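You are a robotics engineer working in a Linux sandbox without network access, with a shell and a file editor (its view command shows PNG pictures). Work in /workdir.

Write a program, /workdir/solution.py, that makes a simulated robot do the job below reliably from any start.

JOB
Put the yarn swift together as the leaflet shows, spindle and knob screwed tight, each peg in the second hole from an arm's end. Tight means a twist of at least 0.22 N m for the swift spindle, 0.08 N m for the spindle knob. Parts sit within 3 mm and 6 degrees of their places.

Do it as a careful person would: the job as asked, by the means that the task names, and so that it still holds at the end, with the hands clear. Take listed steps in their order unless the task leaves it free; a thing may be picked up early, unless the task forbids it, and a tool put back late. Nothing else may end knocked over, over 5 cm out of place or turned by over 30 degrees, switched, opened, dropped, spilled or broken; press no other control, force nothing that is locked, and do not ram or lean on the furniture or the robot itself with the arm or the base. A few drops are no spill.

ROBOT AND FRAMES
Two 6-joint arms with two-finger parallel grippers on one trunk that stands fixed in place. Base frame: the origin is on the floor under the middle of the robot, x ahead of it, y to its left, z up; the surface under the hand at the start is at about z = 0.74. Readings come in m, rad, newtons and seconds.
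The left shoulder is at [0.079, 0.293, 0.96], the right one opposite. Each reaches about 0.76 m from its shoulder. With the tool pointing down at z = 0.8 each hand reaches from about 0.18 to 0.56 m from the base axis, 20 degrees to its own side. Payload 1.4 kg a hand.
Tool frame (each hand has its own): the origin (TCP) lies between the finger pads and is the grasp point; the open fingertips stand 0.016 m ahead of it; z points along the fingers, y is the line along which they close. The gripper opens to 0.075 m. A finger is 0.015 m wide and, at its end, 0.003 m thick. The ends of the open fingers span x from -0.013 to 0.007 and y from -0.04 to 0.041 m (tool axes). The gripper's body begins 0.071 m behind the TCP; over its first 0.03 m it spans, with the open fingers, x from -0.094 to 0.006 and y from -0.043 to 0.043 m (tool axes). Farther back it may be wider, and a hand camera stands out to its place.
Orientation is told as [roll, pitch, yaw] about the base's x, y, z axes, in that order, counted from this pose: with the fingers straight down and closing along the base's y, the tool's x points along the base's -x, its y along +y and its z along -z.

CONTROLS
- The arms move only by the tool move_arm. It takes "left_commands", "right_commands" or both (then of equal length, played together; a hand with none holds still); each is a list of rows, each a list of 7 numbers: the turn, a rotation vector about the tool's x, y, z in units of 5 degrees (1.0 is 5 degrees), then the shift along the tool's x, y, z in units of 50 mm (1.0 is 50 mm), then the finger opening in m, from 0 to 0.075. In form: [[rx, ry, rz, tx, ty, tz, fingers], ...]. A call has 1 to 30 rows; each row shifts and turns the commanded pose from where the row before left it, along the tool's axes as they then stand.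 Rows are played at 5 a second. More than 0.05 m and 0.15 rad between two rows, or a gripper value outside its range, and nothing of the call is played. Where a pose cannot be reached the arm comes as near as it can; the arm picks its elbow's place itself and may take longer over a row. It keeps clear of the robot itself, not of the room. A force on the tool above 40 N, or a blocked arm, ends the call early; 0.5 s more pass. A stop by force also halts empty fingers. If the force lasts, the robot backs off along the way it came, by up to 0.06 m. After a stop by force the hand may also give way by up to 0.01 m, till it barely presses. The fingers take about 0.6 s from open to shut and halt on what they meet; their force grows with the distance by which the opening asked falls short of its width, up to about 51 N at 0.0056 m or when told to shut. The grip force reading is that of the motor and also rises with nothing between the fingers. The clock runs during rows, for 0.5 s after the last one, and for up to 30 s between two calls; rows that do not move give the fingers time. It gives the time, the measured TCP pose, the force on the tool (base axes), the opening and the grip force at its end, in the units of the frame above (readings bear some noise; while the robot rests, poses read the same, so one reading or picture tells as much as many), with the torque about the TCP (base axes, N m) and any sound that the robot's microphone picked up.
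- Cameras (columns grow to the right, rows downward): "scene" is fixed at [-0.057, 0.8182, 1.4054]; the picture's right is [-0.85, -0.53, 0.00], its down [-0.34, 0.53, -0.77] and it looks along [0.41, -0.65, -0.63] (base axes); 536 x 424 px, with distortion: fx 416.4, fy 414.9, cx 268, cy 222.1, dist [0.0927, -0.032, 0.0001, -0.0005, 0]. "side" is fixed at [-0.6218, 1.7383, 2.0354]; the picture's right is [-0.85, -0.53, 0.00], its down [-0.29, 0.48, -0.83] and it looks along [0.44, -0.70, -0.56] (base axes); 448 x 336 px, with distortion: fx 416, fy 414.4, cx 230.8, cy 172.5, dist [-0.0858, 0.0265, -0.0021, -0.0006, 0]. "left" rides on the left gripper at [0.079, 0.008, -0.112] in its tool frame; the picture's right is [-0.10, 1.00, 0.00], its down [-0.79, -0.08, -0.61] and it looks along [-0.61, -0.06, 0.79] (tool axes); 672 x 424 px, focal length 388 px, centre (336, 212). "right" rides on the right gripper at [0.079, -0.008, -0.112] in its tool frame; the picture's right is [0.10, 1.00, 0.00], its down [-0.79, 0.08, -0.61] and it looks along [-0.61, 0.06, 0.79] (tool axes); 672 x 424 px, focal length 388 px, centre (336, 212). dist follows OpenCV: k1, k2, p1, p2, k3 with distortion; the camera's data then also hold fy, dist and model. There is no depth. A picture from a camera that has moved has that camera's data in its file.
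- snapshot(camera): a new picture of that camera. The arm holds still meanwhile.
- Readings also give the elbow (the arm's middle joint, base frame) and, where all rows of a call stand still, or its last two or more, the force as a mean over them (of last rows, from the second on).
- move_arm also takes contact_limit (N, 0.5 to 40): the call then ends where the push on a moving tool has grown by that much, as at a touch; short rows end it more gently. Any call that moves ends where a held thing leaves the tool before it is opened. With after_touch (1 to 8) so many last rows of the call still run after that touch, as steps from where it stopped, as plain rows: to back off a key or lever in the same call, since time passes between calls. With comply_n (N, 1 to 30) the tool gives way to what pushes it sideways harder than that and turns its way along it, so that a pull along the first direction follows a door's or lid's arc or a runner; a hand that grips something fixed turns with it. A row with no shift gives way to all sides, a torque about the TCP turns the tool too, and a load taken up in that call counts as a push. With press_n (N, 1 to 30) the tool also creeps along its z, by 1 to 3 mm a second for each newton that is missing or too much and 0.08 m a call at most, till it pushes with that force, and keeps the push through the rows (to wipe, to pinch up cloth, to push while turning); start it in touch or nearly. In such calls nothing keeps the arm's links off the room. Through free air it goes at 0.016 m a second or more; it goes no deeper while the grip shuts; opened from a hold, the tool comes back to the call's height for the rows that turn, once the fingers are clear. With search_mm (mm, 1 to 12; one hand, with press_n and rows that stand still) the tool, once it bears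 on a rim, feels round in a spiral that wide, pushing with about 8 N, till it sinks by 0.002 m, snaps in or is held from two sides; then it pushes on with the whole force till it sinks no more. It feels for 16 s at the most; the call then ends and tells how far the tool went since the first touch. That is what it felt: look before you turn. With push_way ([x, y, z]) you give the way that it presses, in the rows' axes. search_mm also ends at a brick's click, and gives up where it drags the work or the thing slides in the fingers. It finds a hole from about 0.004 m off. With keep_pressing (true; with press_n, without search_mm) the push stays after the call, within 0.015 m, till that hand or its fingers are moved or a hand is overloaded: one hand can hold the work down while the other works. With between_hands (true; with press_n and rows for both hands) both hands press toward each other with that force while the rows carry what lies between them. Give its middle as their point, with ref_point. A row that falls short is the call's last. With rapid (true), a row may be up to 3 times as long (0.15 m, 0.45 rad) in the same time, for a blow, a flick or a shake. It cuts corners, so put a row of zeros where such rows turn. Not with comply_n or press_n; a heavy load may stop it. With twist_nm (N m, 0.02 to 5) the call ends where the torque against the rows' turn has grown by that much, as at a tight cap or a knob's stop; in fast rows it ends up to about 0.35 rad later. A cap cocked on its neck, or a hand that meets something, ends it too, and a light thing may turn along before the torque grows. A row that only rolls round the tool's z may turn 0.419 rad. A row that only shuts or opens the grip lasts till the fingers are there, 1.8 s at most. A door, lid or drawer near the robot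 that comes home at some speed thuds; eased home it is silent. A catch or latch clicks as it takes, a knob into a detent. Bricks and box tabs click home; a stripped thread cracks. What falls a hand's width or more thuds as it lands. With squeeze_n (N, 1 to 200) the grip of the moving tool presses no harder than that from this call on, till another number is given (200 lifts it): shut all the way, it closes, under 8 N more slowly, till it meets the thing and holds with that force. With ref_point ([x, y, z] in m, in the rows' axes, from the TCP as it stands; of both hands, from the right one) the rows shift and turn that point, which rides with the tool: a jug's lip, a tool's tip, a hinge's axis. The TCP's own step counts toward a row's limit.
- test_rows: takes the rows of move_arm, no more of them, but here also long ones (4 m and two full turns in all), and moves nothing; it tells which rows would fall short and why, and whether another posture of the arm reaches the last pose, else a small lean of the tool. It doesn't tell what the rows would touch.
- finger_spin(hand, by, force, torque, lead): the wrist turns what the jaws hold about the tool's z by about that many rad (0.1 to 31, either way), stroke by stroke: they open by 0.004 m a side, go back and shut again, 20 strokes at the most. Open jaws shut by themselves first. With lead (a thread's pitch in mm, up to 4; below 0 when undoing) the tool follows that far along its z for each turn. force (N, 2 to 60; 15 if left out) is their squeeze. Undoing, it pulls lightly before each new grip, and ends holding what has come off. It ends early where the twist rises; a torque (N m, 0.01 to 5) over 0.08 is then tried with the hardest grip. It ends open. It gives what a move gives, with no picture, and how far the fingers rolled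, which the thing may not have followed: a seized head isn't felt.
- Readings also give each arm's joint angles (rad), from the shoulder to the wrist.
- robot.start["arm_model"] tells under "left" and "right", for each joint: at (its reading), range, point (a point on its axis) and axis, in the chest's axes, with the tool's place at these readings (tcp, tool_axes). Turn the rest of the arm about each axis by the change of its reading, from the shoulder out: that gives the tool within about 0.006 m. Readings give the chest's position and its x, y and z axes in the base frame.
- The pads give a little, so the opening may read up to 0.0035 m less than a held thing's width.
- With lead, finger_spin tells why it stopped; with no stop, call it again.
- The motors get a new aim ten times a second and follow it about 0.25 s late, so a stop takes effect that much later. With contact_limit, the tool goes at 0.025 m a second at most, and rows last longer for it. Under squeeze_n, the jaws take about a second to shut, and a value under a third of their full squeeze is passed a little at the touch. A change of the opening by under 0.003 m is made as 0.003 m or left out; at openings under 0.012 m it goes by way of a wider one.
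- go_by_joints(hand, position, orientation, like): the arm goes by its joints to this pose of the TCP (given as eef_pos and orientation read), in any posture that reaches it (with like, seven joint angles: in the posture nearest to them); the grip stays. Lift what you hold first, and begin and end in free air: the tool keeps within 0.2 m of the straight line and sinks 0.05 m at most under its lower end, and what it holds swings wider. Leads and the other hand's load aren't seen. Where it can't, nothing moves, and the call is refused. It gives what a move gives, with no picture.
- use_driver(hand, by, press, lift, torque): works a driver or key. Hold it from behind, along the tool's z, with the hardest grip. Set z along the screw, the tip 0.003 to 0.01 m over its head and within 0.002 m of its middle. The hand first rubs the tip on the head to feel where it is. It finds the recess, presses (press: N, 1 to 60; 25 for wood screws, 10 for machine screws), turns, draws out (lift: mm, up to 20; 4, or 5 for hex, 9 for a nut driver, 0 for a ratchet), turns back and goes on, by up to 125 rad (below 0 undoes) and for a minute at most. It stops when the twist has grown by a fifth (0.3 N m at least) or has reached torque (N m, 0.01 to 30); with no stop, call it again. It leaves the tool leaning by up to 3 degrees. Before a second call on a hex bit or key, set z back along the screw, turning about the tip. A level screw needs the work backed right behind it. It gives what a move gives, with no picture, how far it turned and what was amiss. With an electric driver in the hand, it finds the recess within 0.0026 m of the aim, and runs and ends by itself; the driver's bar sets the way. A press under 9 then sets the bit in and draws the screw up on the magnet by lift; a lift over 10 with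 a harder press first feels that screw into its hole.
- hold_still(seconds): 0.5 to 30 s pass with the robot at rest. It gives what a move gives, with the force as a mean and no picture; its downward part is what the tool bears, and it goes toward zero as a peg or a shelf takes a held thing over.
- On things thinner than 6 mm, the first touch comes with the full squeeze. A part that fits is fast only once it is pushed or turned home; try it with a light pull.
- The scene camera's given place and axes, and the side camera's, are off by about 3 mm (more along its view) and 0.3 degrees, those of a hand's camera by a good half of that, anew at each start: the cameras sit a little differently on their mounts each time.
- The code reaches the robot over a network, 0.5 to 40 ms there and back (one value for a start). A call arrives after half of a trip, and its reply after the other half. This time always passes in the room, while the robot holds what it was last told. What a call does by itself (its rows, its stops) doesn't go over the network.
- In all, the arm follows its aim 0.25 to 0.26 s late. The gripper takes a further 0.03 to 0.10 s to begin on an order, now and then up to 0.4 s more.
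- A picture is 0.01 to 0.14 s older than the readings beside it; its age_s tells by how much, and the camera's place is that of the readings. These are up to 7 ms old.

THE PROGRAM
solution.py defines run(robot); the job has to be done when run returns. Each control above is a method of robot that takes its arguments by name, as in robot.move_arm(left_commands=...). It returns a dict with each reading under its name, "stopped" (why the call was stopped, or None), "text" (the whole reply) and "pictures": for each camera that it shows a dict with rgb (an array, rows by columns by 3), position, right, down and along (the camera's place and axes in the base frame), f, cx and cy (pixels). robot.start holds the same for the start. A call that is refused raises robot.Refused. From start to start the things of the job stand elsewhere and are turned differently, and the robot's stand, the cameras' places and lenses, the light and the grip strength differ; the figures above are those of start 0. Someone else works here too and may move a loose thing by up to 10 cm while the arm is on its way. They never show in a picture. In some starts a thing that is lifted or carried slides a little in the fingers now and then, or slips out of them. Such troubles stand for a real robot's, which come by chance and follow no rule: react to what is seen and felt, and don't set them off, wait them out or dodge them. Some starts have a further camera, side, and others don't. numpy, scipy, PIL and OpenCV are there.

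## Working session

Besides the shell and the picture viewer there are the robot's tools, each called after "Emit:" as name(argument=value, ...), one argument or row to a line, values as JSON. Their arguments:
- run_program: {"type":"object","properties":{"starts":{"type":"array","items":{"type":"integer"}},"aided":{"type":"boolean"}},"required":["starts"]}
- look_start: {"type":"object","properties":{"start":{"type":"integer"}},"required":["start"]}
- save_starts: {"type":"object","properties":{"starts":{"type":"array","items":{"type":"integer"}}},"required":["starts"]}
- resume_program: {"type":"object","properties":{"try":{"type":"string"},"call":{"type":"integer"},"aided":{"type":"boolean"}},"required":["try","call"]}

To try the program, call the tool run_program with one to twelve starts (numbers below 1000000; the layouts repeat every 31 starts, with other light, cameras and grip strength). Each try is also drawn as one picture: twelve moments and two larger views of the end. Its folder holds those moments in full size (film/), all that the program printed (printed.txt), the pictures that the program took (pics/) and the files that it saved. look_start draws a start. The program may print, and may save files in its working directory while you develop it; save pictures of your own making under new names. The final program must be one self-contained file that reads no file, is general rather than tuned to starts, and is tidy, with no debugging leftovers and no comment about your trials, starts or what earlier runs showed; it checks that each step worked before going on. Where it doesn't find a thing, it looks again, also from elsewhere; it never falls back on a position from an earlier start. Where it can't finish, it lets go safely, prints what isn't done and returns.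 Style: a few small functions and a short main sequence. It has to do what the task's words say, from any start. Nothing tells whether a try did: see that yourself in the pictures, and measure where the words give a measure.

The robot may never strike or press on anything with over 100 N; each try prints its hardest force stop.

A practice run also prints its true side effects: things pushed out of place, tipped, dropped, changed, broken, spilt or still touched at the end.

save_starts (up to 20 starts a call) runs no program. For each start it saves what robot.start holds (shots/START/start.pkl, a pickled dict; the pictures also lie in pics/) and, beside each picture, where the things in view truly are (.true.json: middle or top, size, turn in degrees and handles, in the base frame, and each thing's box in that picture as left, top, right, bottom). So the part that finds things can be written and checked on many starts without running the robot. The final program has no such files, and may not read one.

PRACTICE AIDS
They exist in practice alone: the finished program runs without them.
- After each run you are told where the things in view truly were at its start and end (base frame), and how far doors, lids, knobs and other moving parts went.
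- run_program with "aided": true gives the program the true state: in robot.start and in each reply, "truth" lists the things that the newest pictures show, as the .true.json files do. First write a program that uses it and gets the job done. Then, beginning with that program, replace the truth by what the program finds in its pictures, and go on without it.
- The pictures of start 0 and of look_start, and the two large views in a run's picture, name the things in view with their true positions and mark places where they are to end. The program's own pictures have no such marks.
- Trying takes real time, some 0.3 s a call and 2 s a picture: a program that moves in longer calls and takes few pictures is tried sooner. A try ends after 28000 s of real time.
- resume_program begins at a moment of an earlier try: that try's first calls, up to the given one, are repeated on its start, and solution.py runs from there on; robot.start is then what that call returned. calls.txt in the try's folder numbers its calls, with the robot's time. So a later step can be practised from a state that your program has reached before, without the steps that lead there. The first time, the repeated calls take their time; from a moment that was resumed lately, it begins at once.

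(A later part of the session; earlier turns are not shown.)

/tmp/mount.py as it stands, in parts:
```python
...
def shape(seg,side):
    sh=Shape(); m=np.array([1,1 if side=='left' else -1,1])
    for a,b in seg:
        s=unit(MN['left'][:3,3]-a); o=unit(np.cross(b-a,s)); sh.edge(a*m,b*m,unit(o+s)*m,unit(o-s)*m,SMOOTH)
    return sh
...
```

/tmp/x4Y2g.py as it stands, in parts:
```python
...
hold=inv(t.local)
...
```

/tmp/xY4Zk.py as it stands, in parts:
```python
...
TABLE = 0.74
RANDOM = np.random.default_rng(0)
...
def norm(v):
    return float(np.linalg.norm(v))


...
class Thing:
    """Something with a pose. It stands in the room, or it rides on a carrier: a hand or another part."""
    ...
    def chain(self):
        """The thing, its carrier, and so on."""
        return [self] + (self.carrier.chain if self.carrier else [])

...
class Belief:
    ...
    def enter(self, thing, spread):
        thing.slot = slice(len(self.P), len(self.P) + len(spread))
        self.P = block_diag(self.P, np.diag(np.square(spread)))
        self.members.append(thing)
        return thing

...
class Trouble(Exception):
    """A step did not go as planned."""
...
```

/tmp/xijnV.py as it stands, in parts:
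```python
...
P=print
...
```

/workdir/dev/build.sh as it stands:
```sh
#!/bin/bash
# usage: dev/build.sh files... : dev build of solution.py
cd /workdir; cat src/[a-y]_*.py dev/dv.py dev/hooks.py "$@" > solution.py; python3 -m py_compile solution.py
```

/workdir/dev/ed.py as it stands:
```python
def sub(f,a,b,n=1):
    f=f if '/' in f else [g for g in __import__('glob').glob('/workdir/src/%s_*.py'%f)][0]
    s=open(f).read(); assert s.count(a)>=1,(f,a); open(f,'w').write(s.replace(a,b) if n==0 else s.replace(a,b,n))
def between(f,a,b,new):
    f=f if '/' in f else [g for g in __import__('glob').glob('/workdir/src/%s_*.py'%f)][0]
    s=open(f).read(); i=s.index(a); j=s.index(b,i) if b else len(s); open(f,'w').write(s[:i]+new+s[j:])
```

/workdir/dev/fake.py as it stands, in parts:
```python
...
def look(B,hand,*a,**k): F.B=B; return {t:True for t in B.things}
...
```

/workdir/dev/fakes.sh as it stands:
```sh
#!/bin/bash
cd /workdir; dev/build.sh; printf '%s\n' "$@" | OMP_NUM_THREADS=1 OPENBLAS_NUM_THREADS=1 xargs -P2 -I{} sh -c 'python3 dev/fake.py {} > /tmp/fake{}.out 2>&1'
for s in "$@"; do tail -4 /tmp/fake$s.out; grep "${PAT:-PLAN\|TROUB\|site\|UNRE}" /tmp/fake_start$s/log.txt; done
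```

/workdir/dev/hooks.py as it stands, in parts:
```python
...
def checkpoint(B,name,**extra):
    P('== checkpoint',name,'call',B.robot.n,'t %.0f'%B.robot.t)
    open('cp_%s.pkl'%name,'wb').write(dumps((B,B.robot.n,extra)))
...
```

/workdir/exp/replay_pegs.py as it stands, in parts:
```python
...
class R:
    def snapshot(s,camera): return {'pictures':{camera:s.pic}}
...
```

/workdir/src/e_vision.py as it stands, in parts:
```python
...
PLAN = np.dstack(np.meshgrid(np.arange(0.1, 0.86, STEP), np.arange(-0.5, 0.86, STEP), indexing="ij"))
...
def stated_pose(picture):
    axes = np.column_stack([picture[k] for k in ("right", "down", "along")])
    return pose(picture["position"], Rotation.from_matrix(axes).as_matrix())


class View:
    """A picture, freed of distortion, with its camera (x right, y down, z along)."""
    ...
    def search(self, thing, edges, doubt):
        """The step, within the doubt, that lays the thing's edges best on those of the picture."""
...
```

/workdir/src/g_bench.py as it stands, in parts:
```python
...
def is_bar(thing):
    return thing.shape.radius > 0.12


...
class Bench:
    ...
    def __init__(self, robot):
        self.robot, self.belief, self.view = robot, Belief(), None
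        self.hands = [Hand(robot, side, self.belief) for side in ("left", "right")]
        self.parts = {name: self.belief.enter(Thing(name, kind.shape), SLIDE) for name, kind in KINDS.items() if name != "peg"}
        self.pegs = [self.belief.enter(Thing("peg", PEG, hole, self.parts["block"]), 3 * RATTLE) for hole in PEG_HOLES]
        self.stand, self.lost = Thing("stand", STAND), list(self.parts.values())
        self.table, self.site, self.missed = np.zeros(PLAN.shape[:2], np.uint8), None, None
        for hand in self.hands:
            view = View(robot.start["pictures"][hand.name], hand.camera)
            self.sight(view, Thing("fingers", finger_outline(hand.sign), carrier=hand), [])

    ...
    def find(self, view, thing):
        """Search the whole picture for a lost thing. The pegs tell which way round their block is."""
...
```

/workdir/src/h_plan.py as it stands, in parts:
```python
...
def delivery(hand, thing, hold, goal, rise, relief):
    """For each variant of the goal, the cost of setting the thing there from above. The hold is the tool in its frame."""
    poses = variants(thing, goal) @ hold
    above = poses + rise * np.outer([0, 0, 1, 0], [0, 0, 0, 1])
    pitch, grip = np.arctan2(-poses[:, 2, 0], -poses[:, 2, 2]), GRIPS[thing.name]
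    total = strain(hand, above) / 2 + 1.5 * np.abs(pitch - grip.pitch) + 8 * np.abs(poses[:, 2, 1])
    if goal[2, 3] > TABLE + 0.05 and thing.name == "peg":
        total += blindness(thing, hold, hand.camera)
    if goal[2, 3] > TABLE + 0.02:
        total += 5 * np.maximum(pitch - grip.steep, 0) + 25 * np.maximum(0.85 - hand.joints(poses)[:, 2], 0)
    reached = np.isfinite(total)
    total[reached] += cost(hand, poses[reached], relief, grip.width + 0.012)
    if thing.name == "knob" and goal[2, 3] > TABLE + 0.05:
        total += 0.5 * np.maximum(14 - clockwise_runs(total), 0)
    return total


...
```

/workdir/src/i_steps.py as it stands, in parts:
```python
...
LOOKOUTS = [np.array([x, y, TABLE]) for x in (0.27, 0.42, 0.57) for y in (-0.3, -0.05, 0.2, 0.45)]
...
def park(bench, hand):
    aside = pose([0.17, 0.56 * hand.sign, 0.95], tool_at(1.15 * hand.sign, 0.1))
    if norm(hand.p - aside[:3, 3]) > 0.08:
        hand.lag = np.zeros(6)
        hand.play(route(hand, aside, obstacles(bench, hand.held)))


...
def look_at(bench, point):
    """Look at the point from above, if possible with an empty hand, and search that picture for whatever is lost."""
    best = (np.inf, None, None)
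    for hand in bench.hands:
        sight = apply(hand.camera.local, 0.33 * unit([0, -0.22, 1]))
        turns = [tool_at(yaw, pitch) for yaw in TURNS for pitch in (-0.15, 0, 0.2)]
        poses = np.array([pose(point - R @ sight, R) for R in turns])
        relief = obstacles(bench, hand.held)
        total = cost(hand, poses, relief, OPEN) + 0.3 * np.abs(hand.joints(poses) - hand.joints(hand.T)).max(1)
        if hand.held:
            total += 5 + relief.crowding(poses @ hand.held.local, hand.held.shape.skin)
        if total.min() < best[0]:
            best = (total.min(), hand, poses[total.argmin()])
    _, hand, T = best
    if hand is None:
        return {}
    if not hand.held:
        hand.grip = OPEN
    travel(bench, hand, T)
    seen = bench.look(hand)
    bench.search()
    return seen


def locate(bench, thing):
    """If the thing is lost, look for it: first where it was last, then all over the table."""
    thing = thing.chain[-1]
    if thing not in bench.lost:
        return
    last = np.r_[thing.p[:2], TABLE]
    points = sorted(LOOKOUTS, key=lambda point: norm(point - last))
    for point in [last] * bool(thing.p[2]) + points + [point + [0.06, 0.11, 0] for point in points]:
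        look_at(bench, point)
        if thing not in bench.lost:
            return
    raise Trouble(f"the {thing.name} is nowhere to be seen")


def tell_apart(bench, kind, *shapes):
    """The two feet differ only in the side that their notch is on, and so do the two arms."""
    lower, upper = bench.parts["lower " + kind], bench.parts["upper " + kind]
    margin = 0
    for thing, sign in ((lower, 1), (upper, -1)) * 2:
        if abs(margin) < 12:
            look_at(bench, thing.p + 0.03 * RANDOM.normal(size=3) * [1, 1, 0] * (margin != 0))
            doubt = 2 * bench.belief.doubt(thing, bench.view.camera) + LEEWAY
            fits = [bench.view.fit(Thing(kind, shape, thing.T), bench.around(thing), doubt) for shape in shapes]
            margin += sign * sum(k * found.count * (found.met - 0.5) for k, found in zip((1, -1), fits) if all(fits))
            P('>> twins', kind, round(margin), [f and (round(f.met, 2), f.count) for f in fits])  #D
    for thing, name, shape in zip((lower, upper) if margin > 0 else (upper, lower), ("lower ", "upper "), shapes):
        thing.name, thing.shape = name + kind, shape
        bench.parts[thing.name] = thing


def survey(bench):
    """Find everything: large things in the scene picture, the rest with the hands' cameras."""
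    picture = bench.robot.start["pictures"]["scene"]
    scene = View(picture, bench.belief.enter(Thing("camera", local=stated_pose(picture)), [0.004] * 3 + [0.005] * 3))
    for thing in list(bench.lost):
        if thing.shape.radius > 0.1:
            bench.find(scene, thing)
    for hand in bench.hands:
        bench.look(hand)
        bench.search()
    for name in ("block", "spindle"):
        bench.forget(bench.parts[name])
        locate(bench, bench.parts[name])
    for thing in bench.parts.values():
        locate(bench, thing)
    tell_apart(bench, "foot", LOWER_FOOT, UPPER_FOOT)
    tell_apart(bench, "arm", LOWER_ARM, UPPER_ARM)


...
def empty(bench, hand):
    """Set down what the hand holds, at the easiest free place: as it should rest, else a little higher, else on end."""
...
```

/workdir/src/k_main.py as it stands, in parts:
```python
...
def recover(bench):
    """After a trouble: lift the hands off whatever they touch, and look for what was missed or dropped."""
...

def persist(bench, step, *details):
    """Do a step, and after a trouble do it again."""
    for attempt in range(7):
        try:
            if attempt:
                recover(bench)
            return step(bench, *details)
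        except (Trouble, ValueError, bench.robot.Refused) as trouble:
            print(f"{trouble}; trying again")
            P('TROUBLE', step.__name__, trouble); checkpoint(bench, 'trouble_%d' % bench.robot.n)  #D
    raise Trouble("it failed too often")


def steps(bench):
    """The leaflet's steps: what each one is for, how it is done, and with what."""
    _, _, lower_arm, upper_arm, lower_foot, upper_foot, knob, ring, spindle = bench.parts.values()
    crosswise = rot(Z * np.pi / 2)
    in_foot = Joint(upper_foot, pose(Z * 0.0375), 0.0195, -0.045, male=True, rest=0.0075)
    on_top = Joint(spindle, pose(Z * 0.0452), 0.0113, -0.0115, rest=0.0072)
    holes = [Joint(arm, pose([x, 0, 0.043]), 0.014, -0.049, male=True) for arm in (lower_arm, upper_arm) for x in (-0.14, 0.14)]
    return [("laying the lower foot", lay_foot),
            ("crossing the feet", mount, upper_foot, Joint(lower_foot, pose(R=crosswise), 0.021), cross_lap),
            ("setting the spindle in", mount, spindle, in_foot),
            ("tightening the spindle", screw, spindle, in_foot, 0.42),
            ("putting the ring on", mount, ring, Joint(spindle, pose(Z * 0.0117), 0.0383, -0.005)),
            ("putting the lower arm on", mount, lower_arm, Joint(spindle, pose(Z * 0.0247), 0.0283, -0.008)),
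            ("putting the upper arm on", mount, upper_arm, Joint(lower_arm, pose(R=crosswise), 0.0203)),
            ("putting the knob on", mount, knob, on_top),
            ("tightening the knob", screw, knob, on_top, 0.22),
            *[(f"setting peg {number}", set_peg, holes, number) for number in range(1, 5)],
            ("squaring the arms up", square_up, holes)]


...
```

```bash
cd /workdir; ls runs/033_start219 runs/033_start219/film; ls runs/033_start219/pics | wc -l; wc -l runs/033_start219/calls.txt; tail -n 90 runs/033_start219/calls.txt | cut -c1-110 | head -100
```

```text
runs/033_start219:
calls.txt
film
film.png
pics
printed.txt
solution.py

runs/033_start219/film:
00_0s.png
01_43s.png
02_75s.png
03_99s.png
04_135s.png
05_171s.png
06_230s.png
07_308s.png
08_391s.png
09_486s.png
10_605s.png
11_728s.png
318
438 runs/033_start219/calls.txt
349 619.4 s snapshot
350 621.8 s move_arm
351 621.9 s snapshot
352 623.8 s move_arm
353 623.8 s snapshot
354 625.8 s move_arm
355 625.9 s snapshot
356 628.1 s move_arm
357 628.1 s snapshot
358 629.9 s move_arm
359 632.0 s move_arm
360 632.0 s snapshot
361 634.4 s move_arm
362 634.4 s snapshot
363 635.9 s move_arm
364 635.9 s snapshot
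365 638.4 s move_arm
366 638.5 s snapshot
367 640.9 s move_arm
368 641.0 s snapshot
369 643.5 s move_arm
370 643.5 s snapshot
371 645.3 s move_arm
372 645.3 s snapshot
373 647.2 s move_arm
374 647.2 s snapshot
375 649.7 s move_arm
376 649.8 s snapshot
377 651.6 s move_arm
378 653.7 s move_arm
379 653.8 s snapshot
380 656.2 s move_arm
381 656.2 s snapshot
382 657.6 s move_arm
383 657.7 s snapshot
384 660.2 s move_arm
385 660.2 s snapshot
386 662.7 s move_arm
387 662.8 s snapshot
388 665.2 s move_arm
389 665.3 s snapshot
390 667.8 s move_arm
391 667.8 s snapshot
392 669.7 s move_arm
393 669.8 s snapshot
394 671.9 s move_arm
395 671.9 s snapshot
396 673.7 s move_arm
397 675.8 s move_arm
398 675.8 s snapshot
399 678.0 s move_arm
400 678.0 s snapshot
401 679.4 s move_arm
402 679.4 s snapshot
403 681.9 s move_arm
404 682.0 s snapshot
405 684.5 s move_arm
406 684.5 s snapshot
407 687.2 s move_arm
408 687.2 s snapshot
409 689.0 s move_arm
410 689.1 s snapshot
411 691.1 s move_arm
412 691.1 s snapshot
413 693.5 s move_arm
414 693.5 s snapshot
415 695.3 s move_arm
416 697.4 s move_arm
417 697.4 s snapshot
418 699.9 s move_arm
419 699.9 s snapshot
420 701.4 s move_arm
421 701.4 s snapshot
422 703.8 s move_arm
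423 703.9 s snapshot
424 706.4 s move_arm
425 706.4 s snapshot
426 709.1 s move_arm
427 709.2 s snapshot
428 711.1 s move_arm
429 711.2 s snapshot
430 713.3 s move_arm
431 713.3 s snapshot
432 721.1 s move_arm
433 721.2 s snapshot
434 722.6 s move_arm
435 723.9 s move_arm
436 725.2 s move_arm
437 725.2 s snapshot
438 728.4 s move_arm
```

View /workdir/runs/033_start219/film.png

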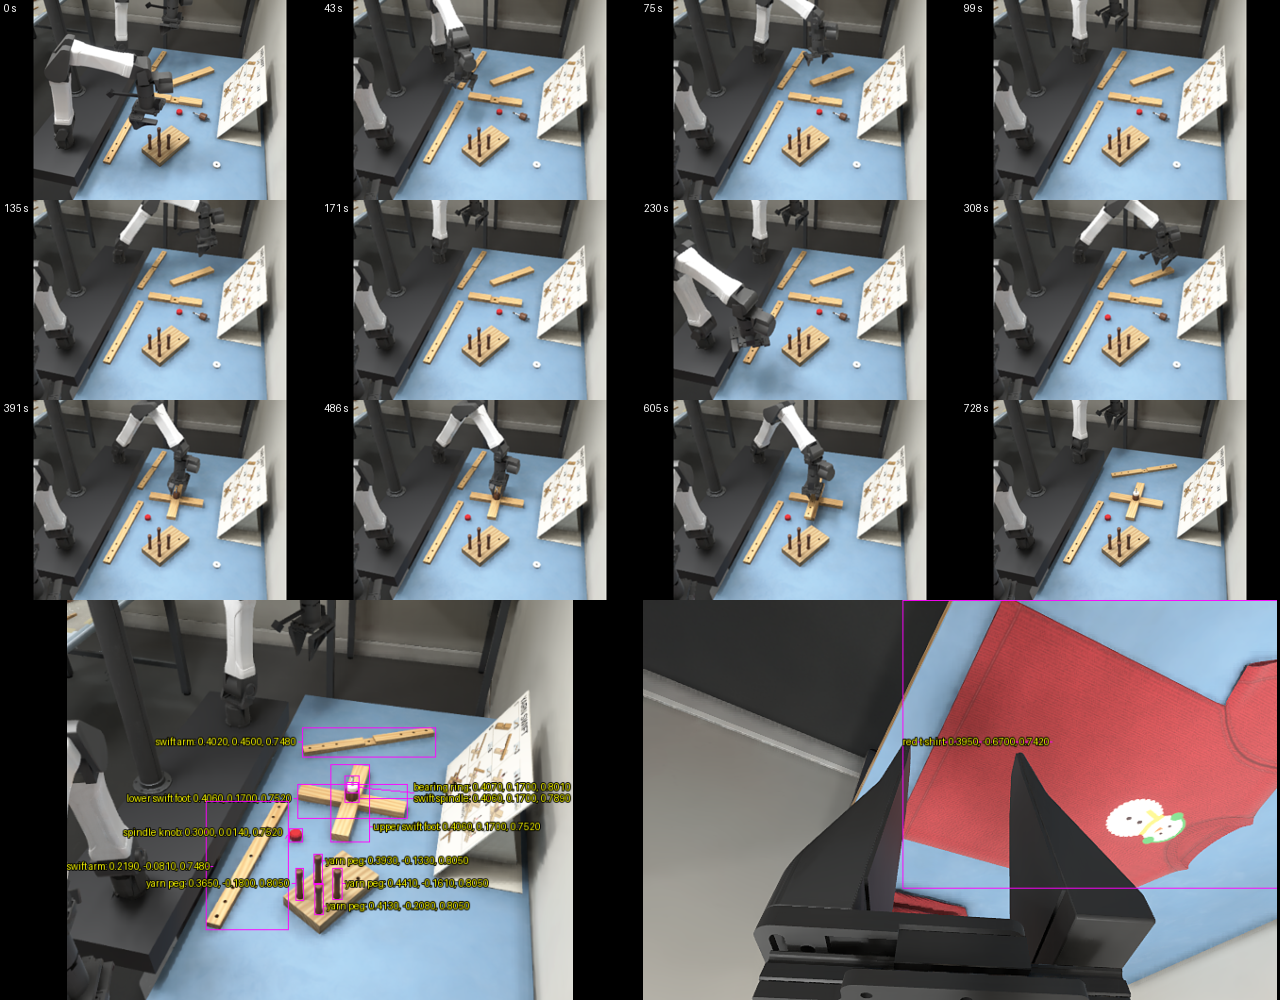

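```bash
cd /workdir; ls runs/033_start219/pics | tail -n 130 | grep png | tr '\n' ' '; cat runs/033_start219/pics/$(ls runs/033_start219/pics | grep json | tail -n 20 | head -1) | head -c 700; sed -n 300,349p runs/033_start219/calls.txt | tr '\n' ';'
```

```text
336_left.png 339_left.png 344_left.png 348_left.png 350_left.png 352_left.png 354_left.png 356_left.png 358_left.png 360_left.png 362_left.png 364_left.png 366_left.png 368_left.png 370_left.png 372_left.png 374_left.png 377_left.png 379_left.png 381_left.png 384_left.png 386_left.png 388_left.png 390_left.png 392_left.png 394_left.png 396_left.png 398_left.png 401_left.png 403_left.png 405_left.png 408_left.png 410_left.png 412_left.png 414_left.png 416_left.png 418_left.png 421_left.png 423_left.png 425_left.png 427_left.png 429_left.png 431_left.png 433_left.png 435_left.png 437_left.png 441_left.png 443_left.png 445_left.png 447_left.png 449_left.png 451_left.png 453_left.png 455_left.png 457_left.png 460_left.png 462_left.png 464_left.png 466_left.png 468_left.png 470_left.png 473_left.png 475_left.png 477_left.png 481_left.png {"position": [0.4077, 0.2136, 0.9061], "right": [0.9975, -0.0645, 0.0321], "down": [-0.0597, -0.4923, 0.8684], "along": [-0.0402, -0.868, -0.4948], "f": 387.5, "cx": 336.0, "cy": 212.0, "age_s": 0.014}300 560.9 s snapshot;301 561.8 s move_arm;302 562.5 s move_arm;303 563.8 s move_arm;304 565.1 s move_arm;305 565.1 s snapshot;306 572.5 s move_arm;307 575.0 s move_arm;308 575.0 s snapshot;309 576.5 s move_arm;310 576.5 s snapshot;311 579.0 s move_arm;312 579.0 s snapshot;313 581.4 s move_arm;314 581.4 s snapshot;315 583.1 s move_arm;316 583.2 s snapshot;317 585.6 s move_arm;318 585.6 s snapshot;319 587.5 s move_arm;320 587.5 s snapshot;321 590.0 s move_arm;322 590.0 s snapshot;323 591.7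 s move_arm;324 591.8 s snapshot;325 594.1 s move_arm;326 594.2 s snapshot;327 596.0 s move_arm;328 596.0 s snapshot;329 598.0 s move_arm;330 598.1 s snapshot;331 600.2 s move_arm;332 600.2 s snapshot;333 602.4 s move_arm;334 602.4 s snapshot;335 604.6 s move_arm;336 604.7 s snapshot;337 606.9 s move_arm;338 606.9 s snapshot;339 609.3 s move_arm;340 609.4 s snapshot;341 611.1 s move_arm;342 613.1 s move_arm;343 613.1 s snapshot;344 615.3 s move_arm;345 615.4 s snapshot;346 616.8 s move_arm;347 616.9 s snapshot;348 619.3 s move_arm;349 619.4 s snapshot;
```

```bash
cd /workdir; python3 - <<'E'
from PIL import Image, ImageDraw
d='runs/033_start219/pics/'
ns=[339,344,348,350,352,354,356,358,360,362,364,366,368,370,372,374]
W,H=336,300
im=Image.new('RGB',(W*4,H*4))
for i,n in enumerate(ns):
    p=Image.open(d+'%d_left.png'%n).crop((140,60,520,400)).resize((W,H))
    ImageDraw.Draw(p).text((3,3),str(n),fill='yellow'); im.paste(p,(i%4*W,i//4*H))
im.save('m.png')
E
```

```text
(no output)
```

View /workdir/m.png

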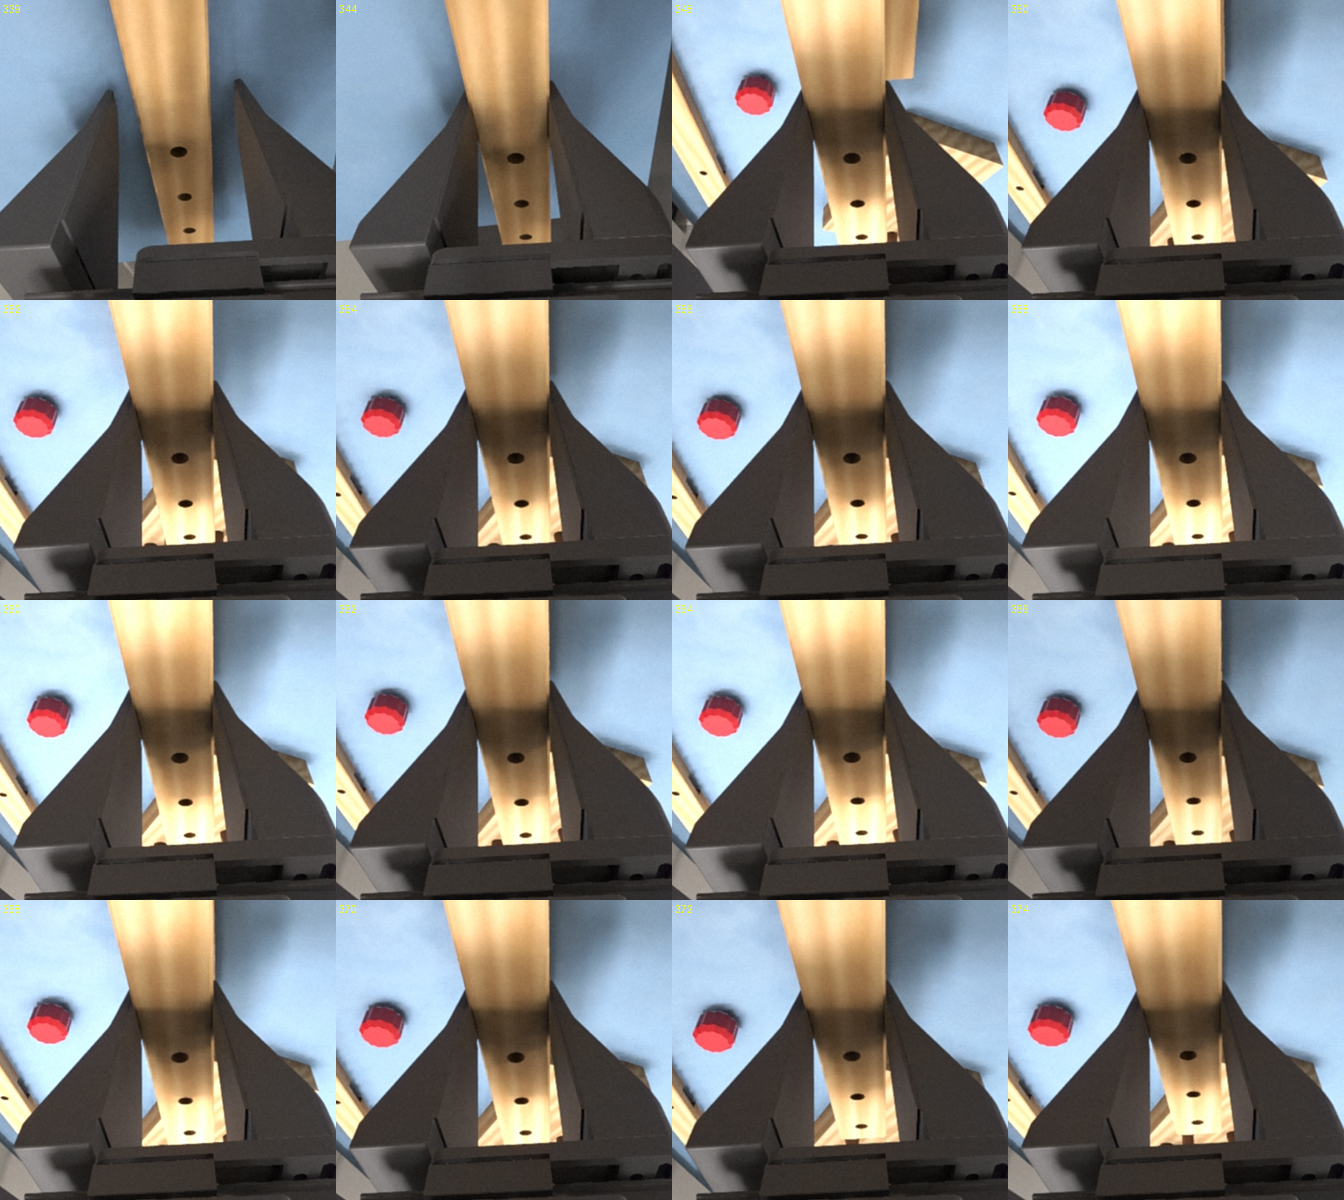

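```bash
cd /workdir; python3 - <<'E'
from PIL import Image, ImageDraw
d='runs/033_start219/pics/'
ns=[336,348,350,352,374,381]
W,H=600,378
im=Image.new('RGB',(W*2,H*3))
for i,n in enumerate(ns):
    p=Image.open(d+'%d_left.png'%n).resize((W,H))
    ImageDraw.Draw(p).text((3,3),str(n),fill='yellow'); im.paste(p,(i%2*W,i//2*H))
im.save('m.png')
E
ls runs/033_start219/pics | grep png | head -n 95 | tr '\n' ' '
```

```text
000_left.png 000_right.png 000_scene.png 000_side.png 001_left.png 002_right.png 007_right.png 011_left.png 014_left.png 016_left.png 020_right.png 023_right.png 028_left.png 033_right.png 037_left.png 041_right.png 045_left.png 048_left.png 052_right.png 056_left.png 058_left.png 061_left.png 063_left.png 066_left.png 068_left.png 072_right.png 076_left.png 078_left.png 081_left.png 084_right.png 088_left.png 089_right.png 091_right.png 095_left.png 098_left.png 100_left.png 104_right.png 106_right.png 110_left.png 113_right.png 117_left.png 119_left.png 121_left.png 124_left.png 127_left.png 132_left.png 134_left.png 138_left.png 141_left.png 144_left.png 149_left.png 151_left.png 153_left.png 157_left.png 160_left.png 162_left.png 165_left.png 170_left.png 174_left.png 176_left.png 178_left.png 180_left.png 182_left.png 184_left.png 187_left.png 191_left.png 194_left.png 198_left.png 203_left.png 207_left.png 211_left.png 216_left.png 220_left.png 224_left.png 229_left.png 254_left.png 281_left.png 289_left.png 292_right.png 295_right.png 300_right.png 303_right.png 305_right.png 307_right.png 309_right.png 311_right.png 313_right.png 315_right.png 317_right.png 319_right.png 322_right.png 327_left.png 330_left.png 334_left.png 336_left.png 
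```

View /workdir/m.png

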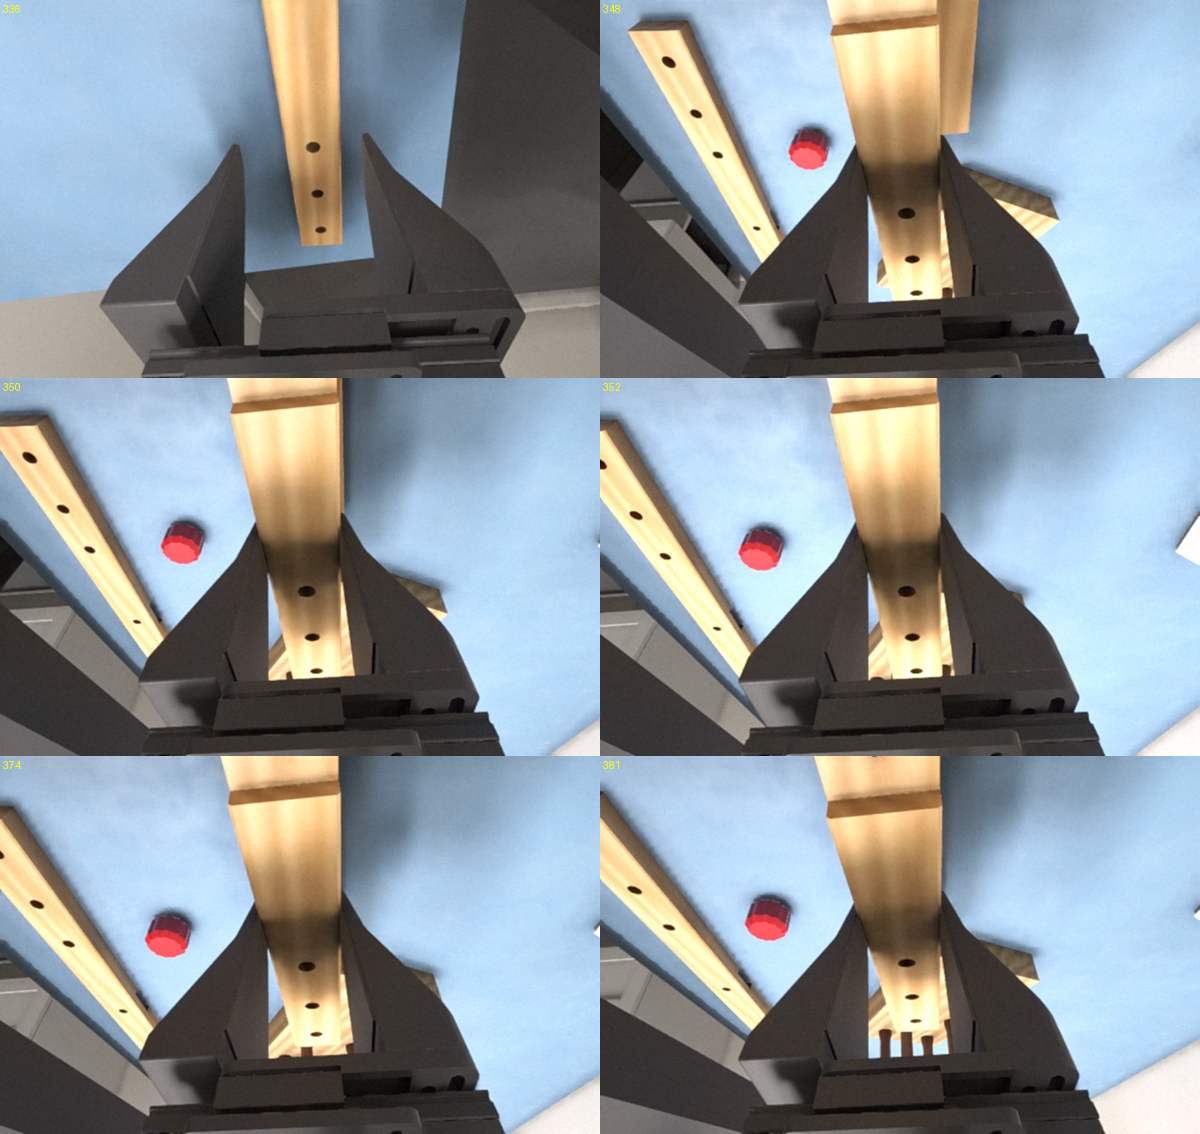

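```bash
cd /workdir; python3 - <<'E'
from PIL import Image, ImageDraw
d='runs/033_start219/pics/'
ns='000_scene 001_left 002_right 007_right 011_left 014_left 016_left 020_right 023_right 028_left 033_right 037_left 041_right 045_left 048_left 052_right 084_right 088_left 089_right 091_right'.split()
W,H=336,212
im=Image.new('RGB',(W*4,H*5))
for i,n in enumerate(ns):
    p=Image.open(d+n+'.png').resize((W,H))
    ImageDraw.Draw(p).text((3,3),str(n),fill='yellow'); im.paste(p,(i%4*W,i//4*H))
im.save('m.png')
E
```

```text
(no output)
```

View /workdir/m.png

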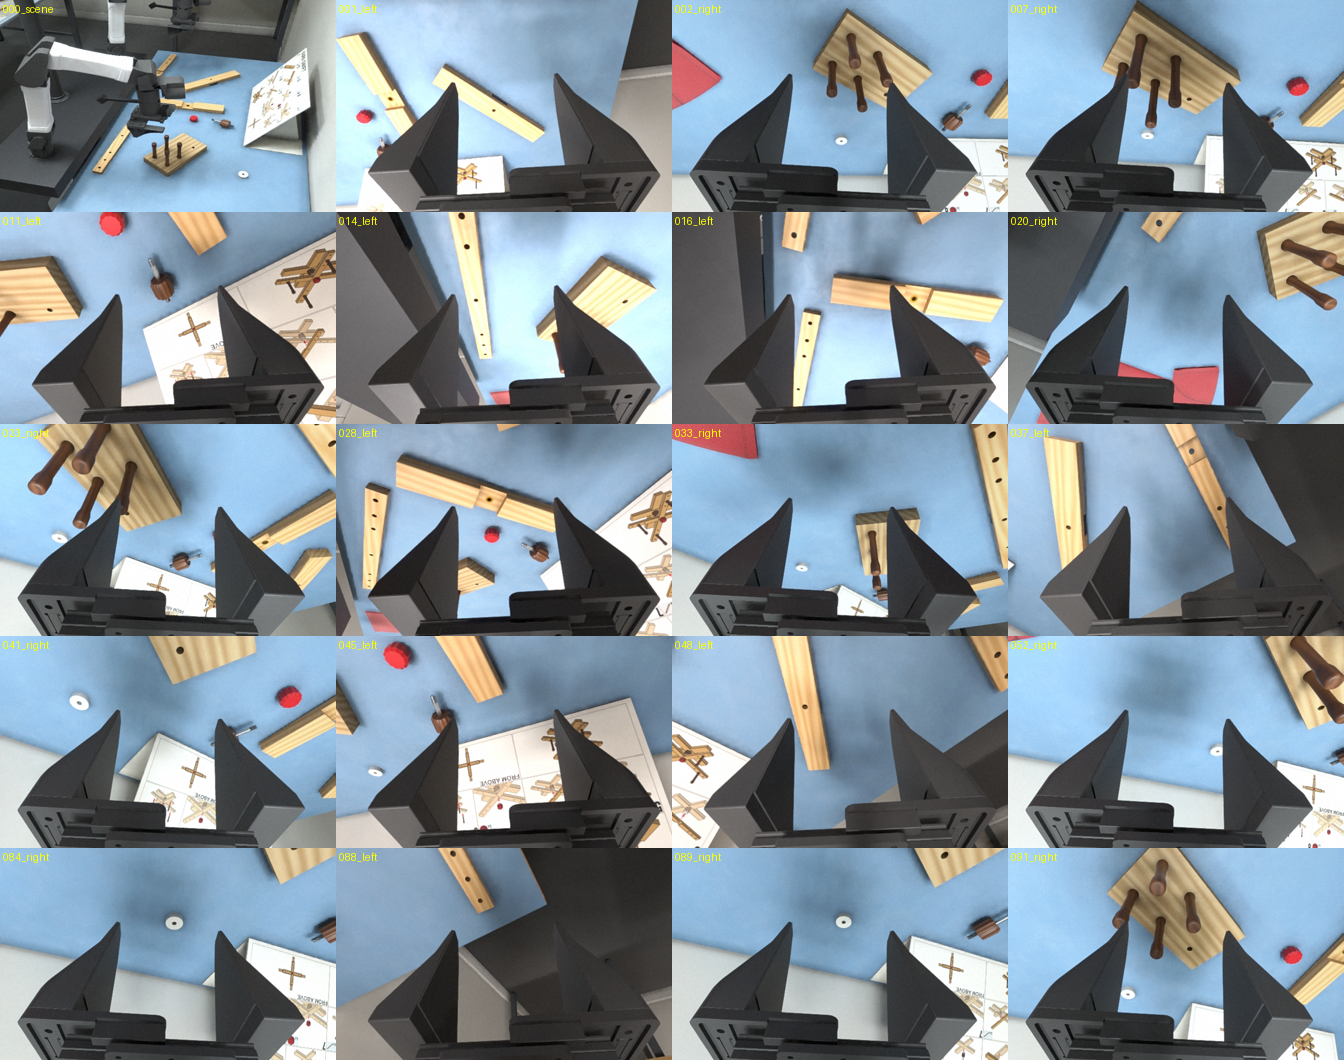

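```bash
cd /workdir; PYTHONPATH=dev python3 - <<'E'
from ed import *
sub('h','''    if goal[2, 3] > TABLE + 0.05 and thing.name == "peg":
''','''    if is_bar(thing) and rise > 0.03:
        total += 300 * max(abs(hold[0, 3]) - 0.048, 0)
    if goal[2, 3] > TABLE + 0.05 and thing.name == "peg":
''')
between('i','def locate(','def tell_apart(','''def scan(bench, picture):
    """Search a picture of the scene camera for the large things that are lost."""
    view = View(picture, bench.scene)
    for thing in list(bench.lost):
        if thing.shape.radius > 0.1:
            bench.find(view, thing)


def locate(bench, thing):
    """If the thing is lost, look for it: where it was last, in the scene with the hands aside, then all over the table."""
    thing = thing.chain[-1]
    last = np.r_[thing.p[:2], TABLE]
    if thing in bench.lost and thing.p[2]:
        look_at(bench, last)
    if thing in bench.lost and is_bar(thing):
        for hand in bench.hands:
            park(bench, hand)
        scan(bench, bench.robot.snapshot(camera="scene")["pictures"]["scene"])
    points = sorted(LOOKOUTS, key=lambda point: norm(point - last))
    for point in points + [point + RANDOM.uniform([-0.05, 0.03, 0], [0.07, 0.15, 0]) for point in points]:
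        if thing in bench.lost:
            look_at(bench, point)
    if thing in bench.lost:
        raise Trouble(f"the {thing.name} is nowhere to be seen")


''')
between('i','''    picture = bench.robot.start["pictures"]["scene"]''','''    for hand in bench.hands:
        bench.look(hand)
        bench.search()''','''    scan(bench, bench.robot.start["pictures"]["scene"])
''')
sub('g','''        self.table, self.site, self.missed = np.zeros(PLAN.shape[:2], np.uint8), None, None
''','''        self.table, self.site, self.missed = np.zeros(PLAN.shape[:2], np.uint8), None, None
        self.scene = Thing("camera", local=stated_pose(robot.start["pictures"]["scene"]))
        self.belief.enter(self.scene, [0.004] * 3 + [0.005] * 3)
''')
between('k','def persist(','def steps(','''def persist(bench, step, *details):
    """Do a step, and after a trouble do it again; if that goes on, with a fresh grip."""
    for attempt in range(9):
        try:
            if attempt:
                recover(bench)
            for hand in bench.hands if attempt in (3, 6) else ():
                empty(bench, hand)
            return step(bench, *details)
        except (Trouble, ValueError, bench.robot.Refused) as trouble:
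            print(f"{trouble}; trying again")
            P('TROUBLE', step.__name__, trouble); checkpoint(bench, 'trouble_%d' % bench.robot.n)  #D
    raise Trouble("it failed too often")


''')
E
grep -n "snapshot" -A12 dev/fake.py | head -60; ls shots | tr '\n' ' '
```

```text
0 1 10 100 101 102 103 104 105 106 107 108 109 11 110 111 112 113 114 115 116 117 118 119 12 13 14 15 16 17 18 19 2 20 21 22 23 24 25 26 27 28 29 3 30 4 5 6 7 8 9 
```

```bash
cd /workdir; wc -l dev/fake.py; cat dev/fake.py | cut -c1-260 | head -80
```

```text
51 dev/fake.py
# a kinematic stand-in: perfect motion, no pictures; for catching errors in the planning code
import sys,os,pickle,numpy as np,importlib.util,time
s=int(sys.argv[1]); d='/tmp/fake_start%d'%s; os.makedirs(d,exist_ok=True); os.chdir(d)
ns={'__name__':'sol'}; import types; m=types.ModuleType('sol'); sys.modules['sol']=m; exec(open('/workdir/solution.py').read(),m.__dict__)
globals().update({k:v for k,v in m.__dict__.items() if not k.startswith('__')})
class Fake:
    Refused=RuntimeError
    def __init__(f):
        f.start=pickle.load(open('/workdir/shots/%d/start.pkl'%(s%31),'rb')); f.T={k:Tof(f.start,k) for k in('left','right')}; f.o={k:.075 for k in f.T}; f.t=0; f.B=None
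    def reply(f):
        r=dict(stopped=None,text='',time_s=f.t)
        for k,T in f.T.items():
            r.update({k+'_eef_pos':T[:3,3].round(4).tolist(),k+'_orientation':Rotation.from_matrix(T[:3,:3]@DOWN.T).as_euler('xyz').tolist(),k+'_contact_force':[0,0,0],k+'_ft_torque':[0,0,0],k+'_opening':f.o[k],k+'_gripper_force':0,k+'_joint angles':[0]*7})
        return r
    def move_arm(f,left_commands=None,right_commands=None,**kw):
        for k,rows in(('left',left_commands),('right',right_commands)):
            for r in rows or []:
                assert norm(r[3:6])<=1.0001 and norm(np.radians(np.array(r[:3])*5))<=.1501 or kw.get('rapid') or norm(r[:2])+norm(r[3:6])<1e-9,r
                f.T[k]=f.T[k]@pose(np.array(r[3:6])*.05,rot(np.radians(np.array(r[:3])*5)))
                q=inverse(1 if k=='left' else -1,f.T[k])
                if slack(q)<0: P('UNREACHABLE',q)
                if r[6]>0: f.o[k]=r[6]
                elif f.o[k]>0 and not f.hand(k).held: f.o[k]=next((fr.frame.f_locals['width'] for fr in __import__('inspect').stack(0) if 'width' in fr.frame.f_locals),.032)
        f.t+=.5+.2*len(left_commands or right_commands); return f.reply()
    def hand(f,k): return f.B.hands[k=='right']
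    def go_by_joints(f,**kw): f.t+=.9; return f.reply()
    def finger_spin(f,**kw): f.t+=20; return f.reply()
F=Fake(); LAY=pickle.load(open('/workdir/dev/layouts.pkl','rb'))[s%31]
rng=np.random.default_rng(s); MOVES=s//31
def look(B,hand,*a,**k): F.B=B; return {t:True for t in B.things}
def survey(B):
    F.B=B; B.table[:]=(PLAN[...,0]>.2)&(PLAN[...,1]<.62)&(PLAN[...,1]>-.33)
    for n,T in LAY:
        if n!='peg': B.parts[n].local=T
    B.lost.clear()
_take=m.take
def take(B,hand,thing,way):
    global MOVES
    if MOVES and thing.name!='peg' and rng.random()<.25:
        rel=obstacles(B,thing)
        for _ in range(200):
            a=rng.uniform(0,6.3); T=moved(thing.T,np.r_[np.cos(a),np.sin(a),0]*rng.uniform(.05,.1),Z*rng.uniform(-.3,.3))
            if (lies(thing) or thing.name!='spindle') and rel.crowding(T[None],thing.shape.skin)[0]<1 and B.on_table(T[None],thing.shape.skin)[0] and min(norm(T[:2,3]-shoulder(k)[:2]) for k in (1,-1))<.6:
                thing.local=T; MOVES-=1; raise Trouble('moved '+thing.name)
    _take(B,hand,thing,way)
def peck(fit,u,v,gain,depths=0): fit.play([(u,v,16)],[(u,v,0 if v==6 else -3.5)]); F.t+=1.2+6*(v!=6)
def tighten(S,torque):
    S.turn(S.span,4); S.back(); S.turn(1,4); S.thing.local=S.joint.seat; F.t+=100
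m.take=take; m.survey=survey; m.Fit.peck=peck; m.Screwing.tighten=tighten; m.Hand.pushing=lambda h,T,f,p:h.reading(T)
m.Bench.search=lambda B:B.lost.clear(); m.Bench.look=look; m.Bench.sight=lambda *a:True
t=time.time(); m.run(F); print(s,'robot %.0f s, cpu %.0f s'%(F.t,time.time()-t))
```

```bash
cd /workdir; PAT='TROUB\|UNRE' timeout 570 dev/fakes.sh $(seq 0 30) 2>&1 | grep -v "is together" | cut -c1-160 | tr '\n' ';'; echo; for s in $(seq 0 30); do grep -E "^PLAN (lower|upper) (arm|foot)" /tmp/fake_start$s/log.txt | tr -d '[]' | awk -v s=$s '($8>0.051||$8<-0.051||$4>5){print s,$0}'; done
```

```text
0 robot 561 s, cpu 20 s;1 robot 606 s, cpu 30 s;2 robot 595 s, cpu 20 s;3 robot 603 s, cpu 17 s;4 robot 588 s, cpu 20 s;5 robot 550 s, cpu 14 s;6 robot 590 s, cpu 32 s;7 robot 583 s, cpu 24 s;8 robot 593 s, cpu 23 s;9 robot 581 s, cpu 24 s;10 robot 604 s, cpu 16 s;11 robot 591 s, cpu 24 s;12 robot 639 s, cpu 37 s;13 robot 603 s, cpu 22 s;14 robot 642 s, cpu 37 s;15 robot 566 s, cpu 17 s;16 robot 630 s, cpu 33 s;17 robot 527 s, cpu 17 s;18 robot 581 s, cpu 16 s;19 robot 625 s, cpu 32 s;20 robot 595 s, cpu 22 s;21 robot 560 s, cpu 18 s;22 robot 556 s, cpu 16 s;23 robot 574 s, cpu 19 s;24 robot 597 s, cpu 25 s;25 robot 665 s, cpu 31 s;26 robot 533 s, cpu 17 s;27 robot 591 s, cpu 26 s;28 robot 576 s, cpu 21 s;29 robot 612 s, cpu 28 s;30 robot 623 s, cpu 29 s;
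14 PLAN upper arm 5.7 left  0.    0.3   0.04  0.03 -0.18
24 PLAN upper foot 5.4 left  3.14  0.6   0.04  0.04 -0.18
```

```bash
cd /workdir; dev/build.sh; rm -rf bak/src_034; cp -r src bak/src_034
```

```text
(no output)
```

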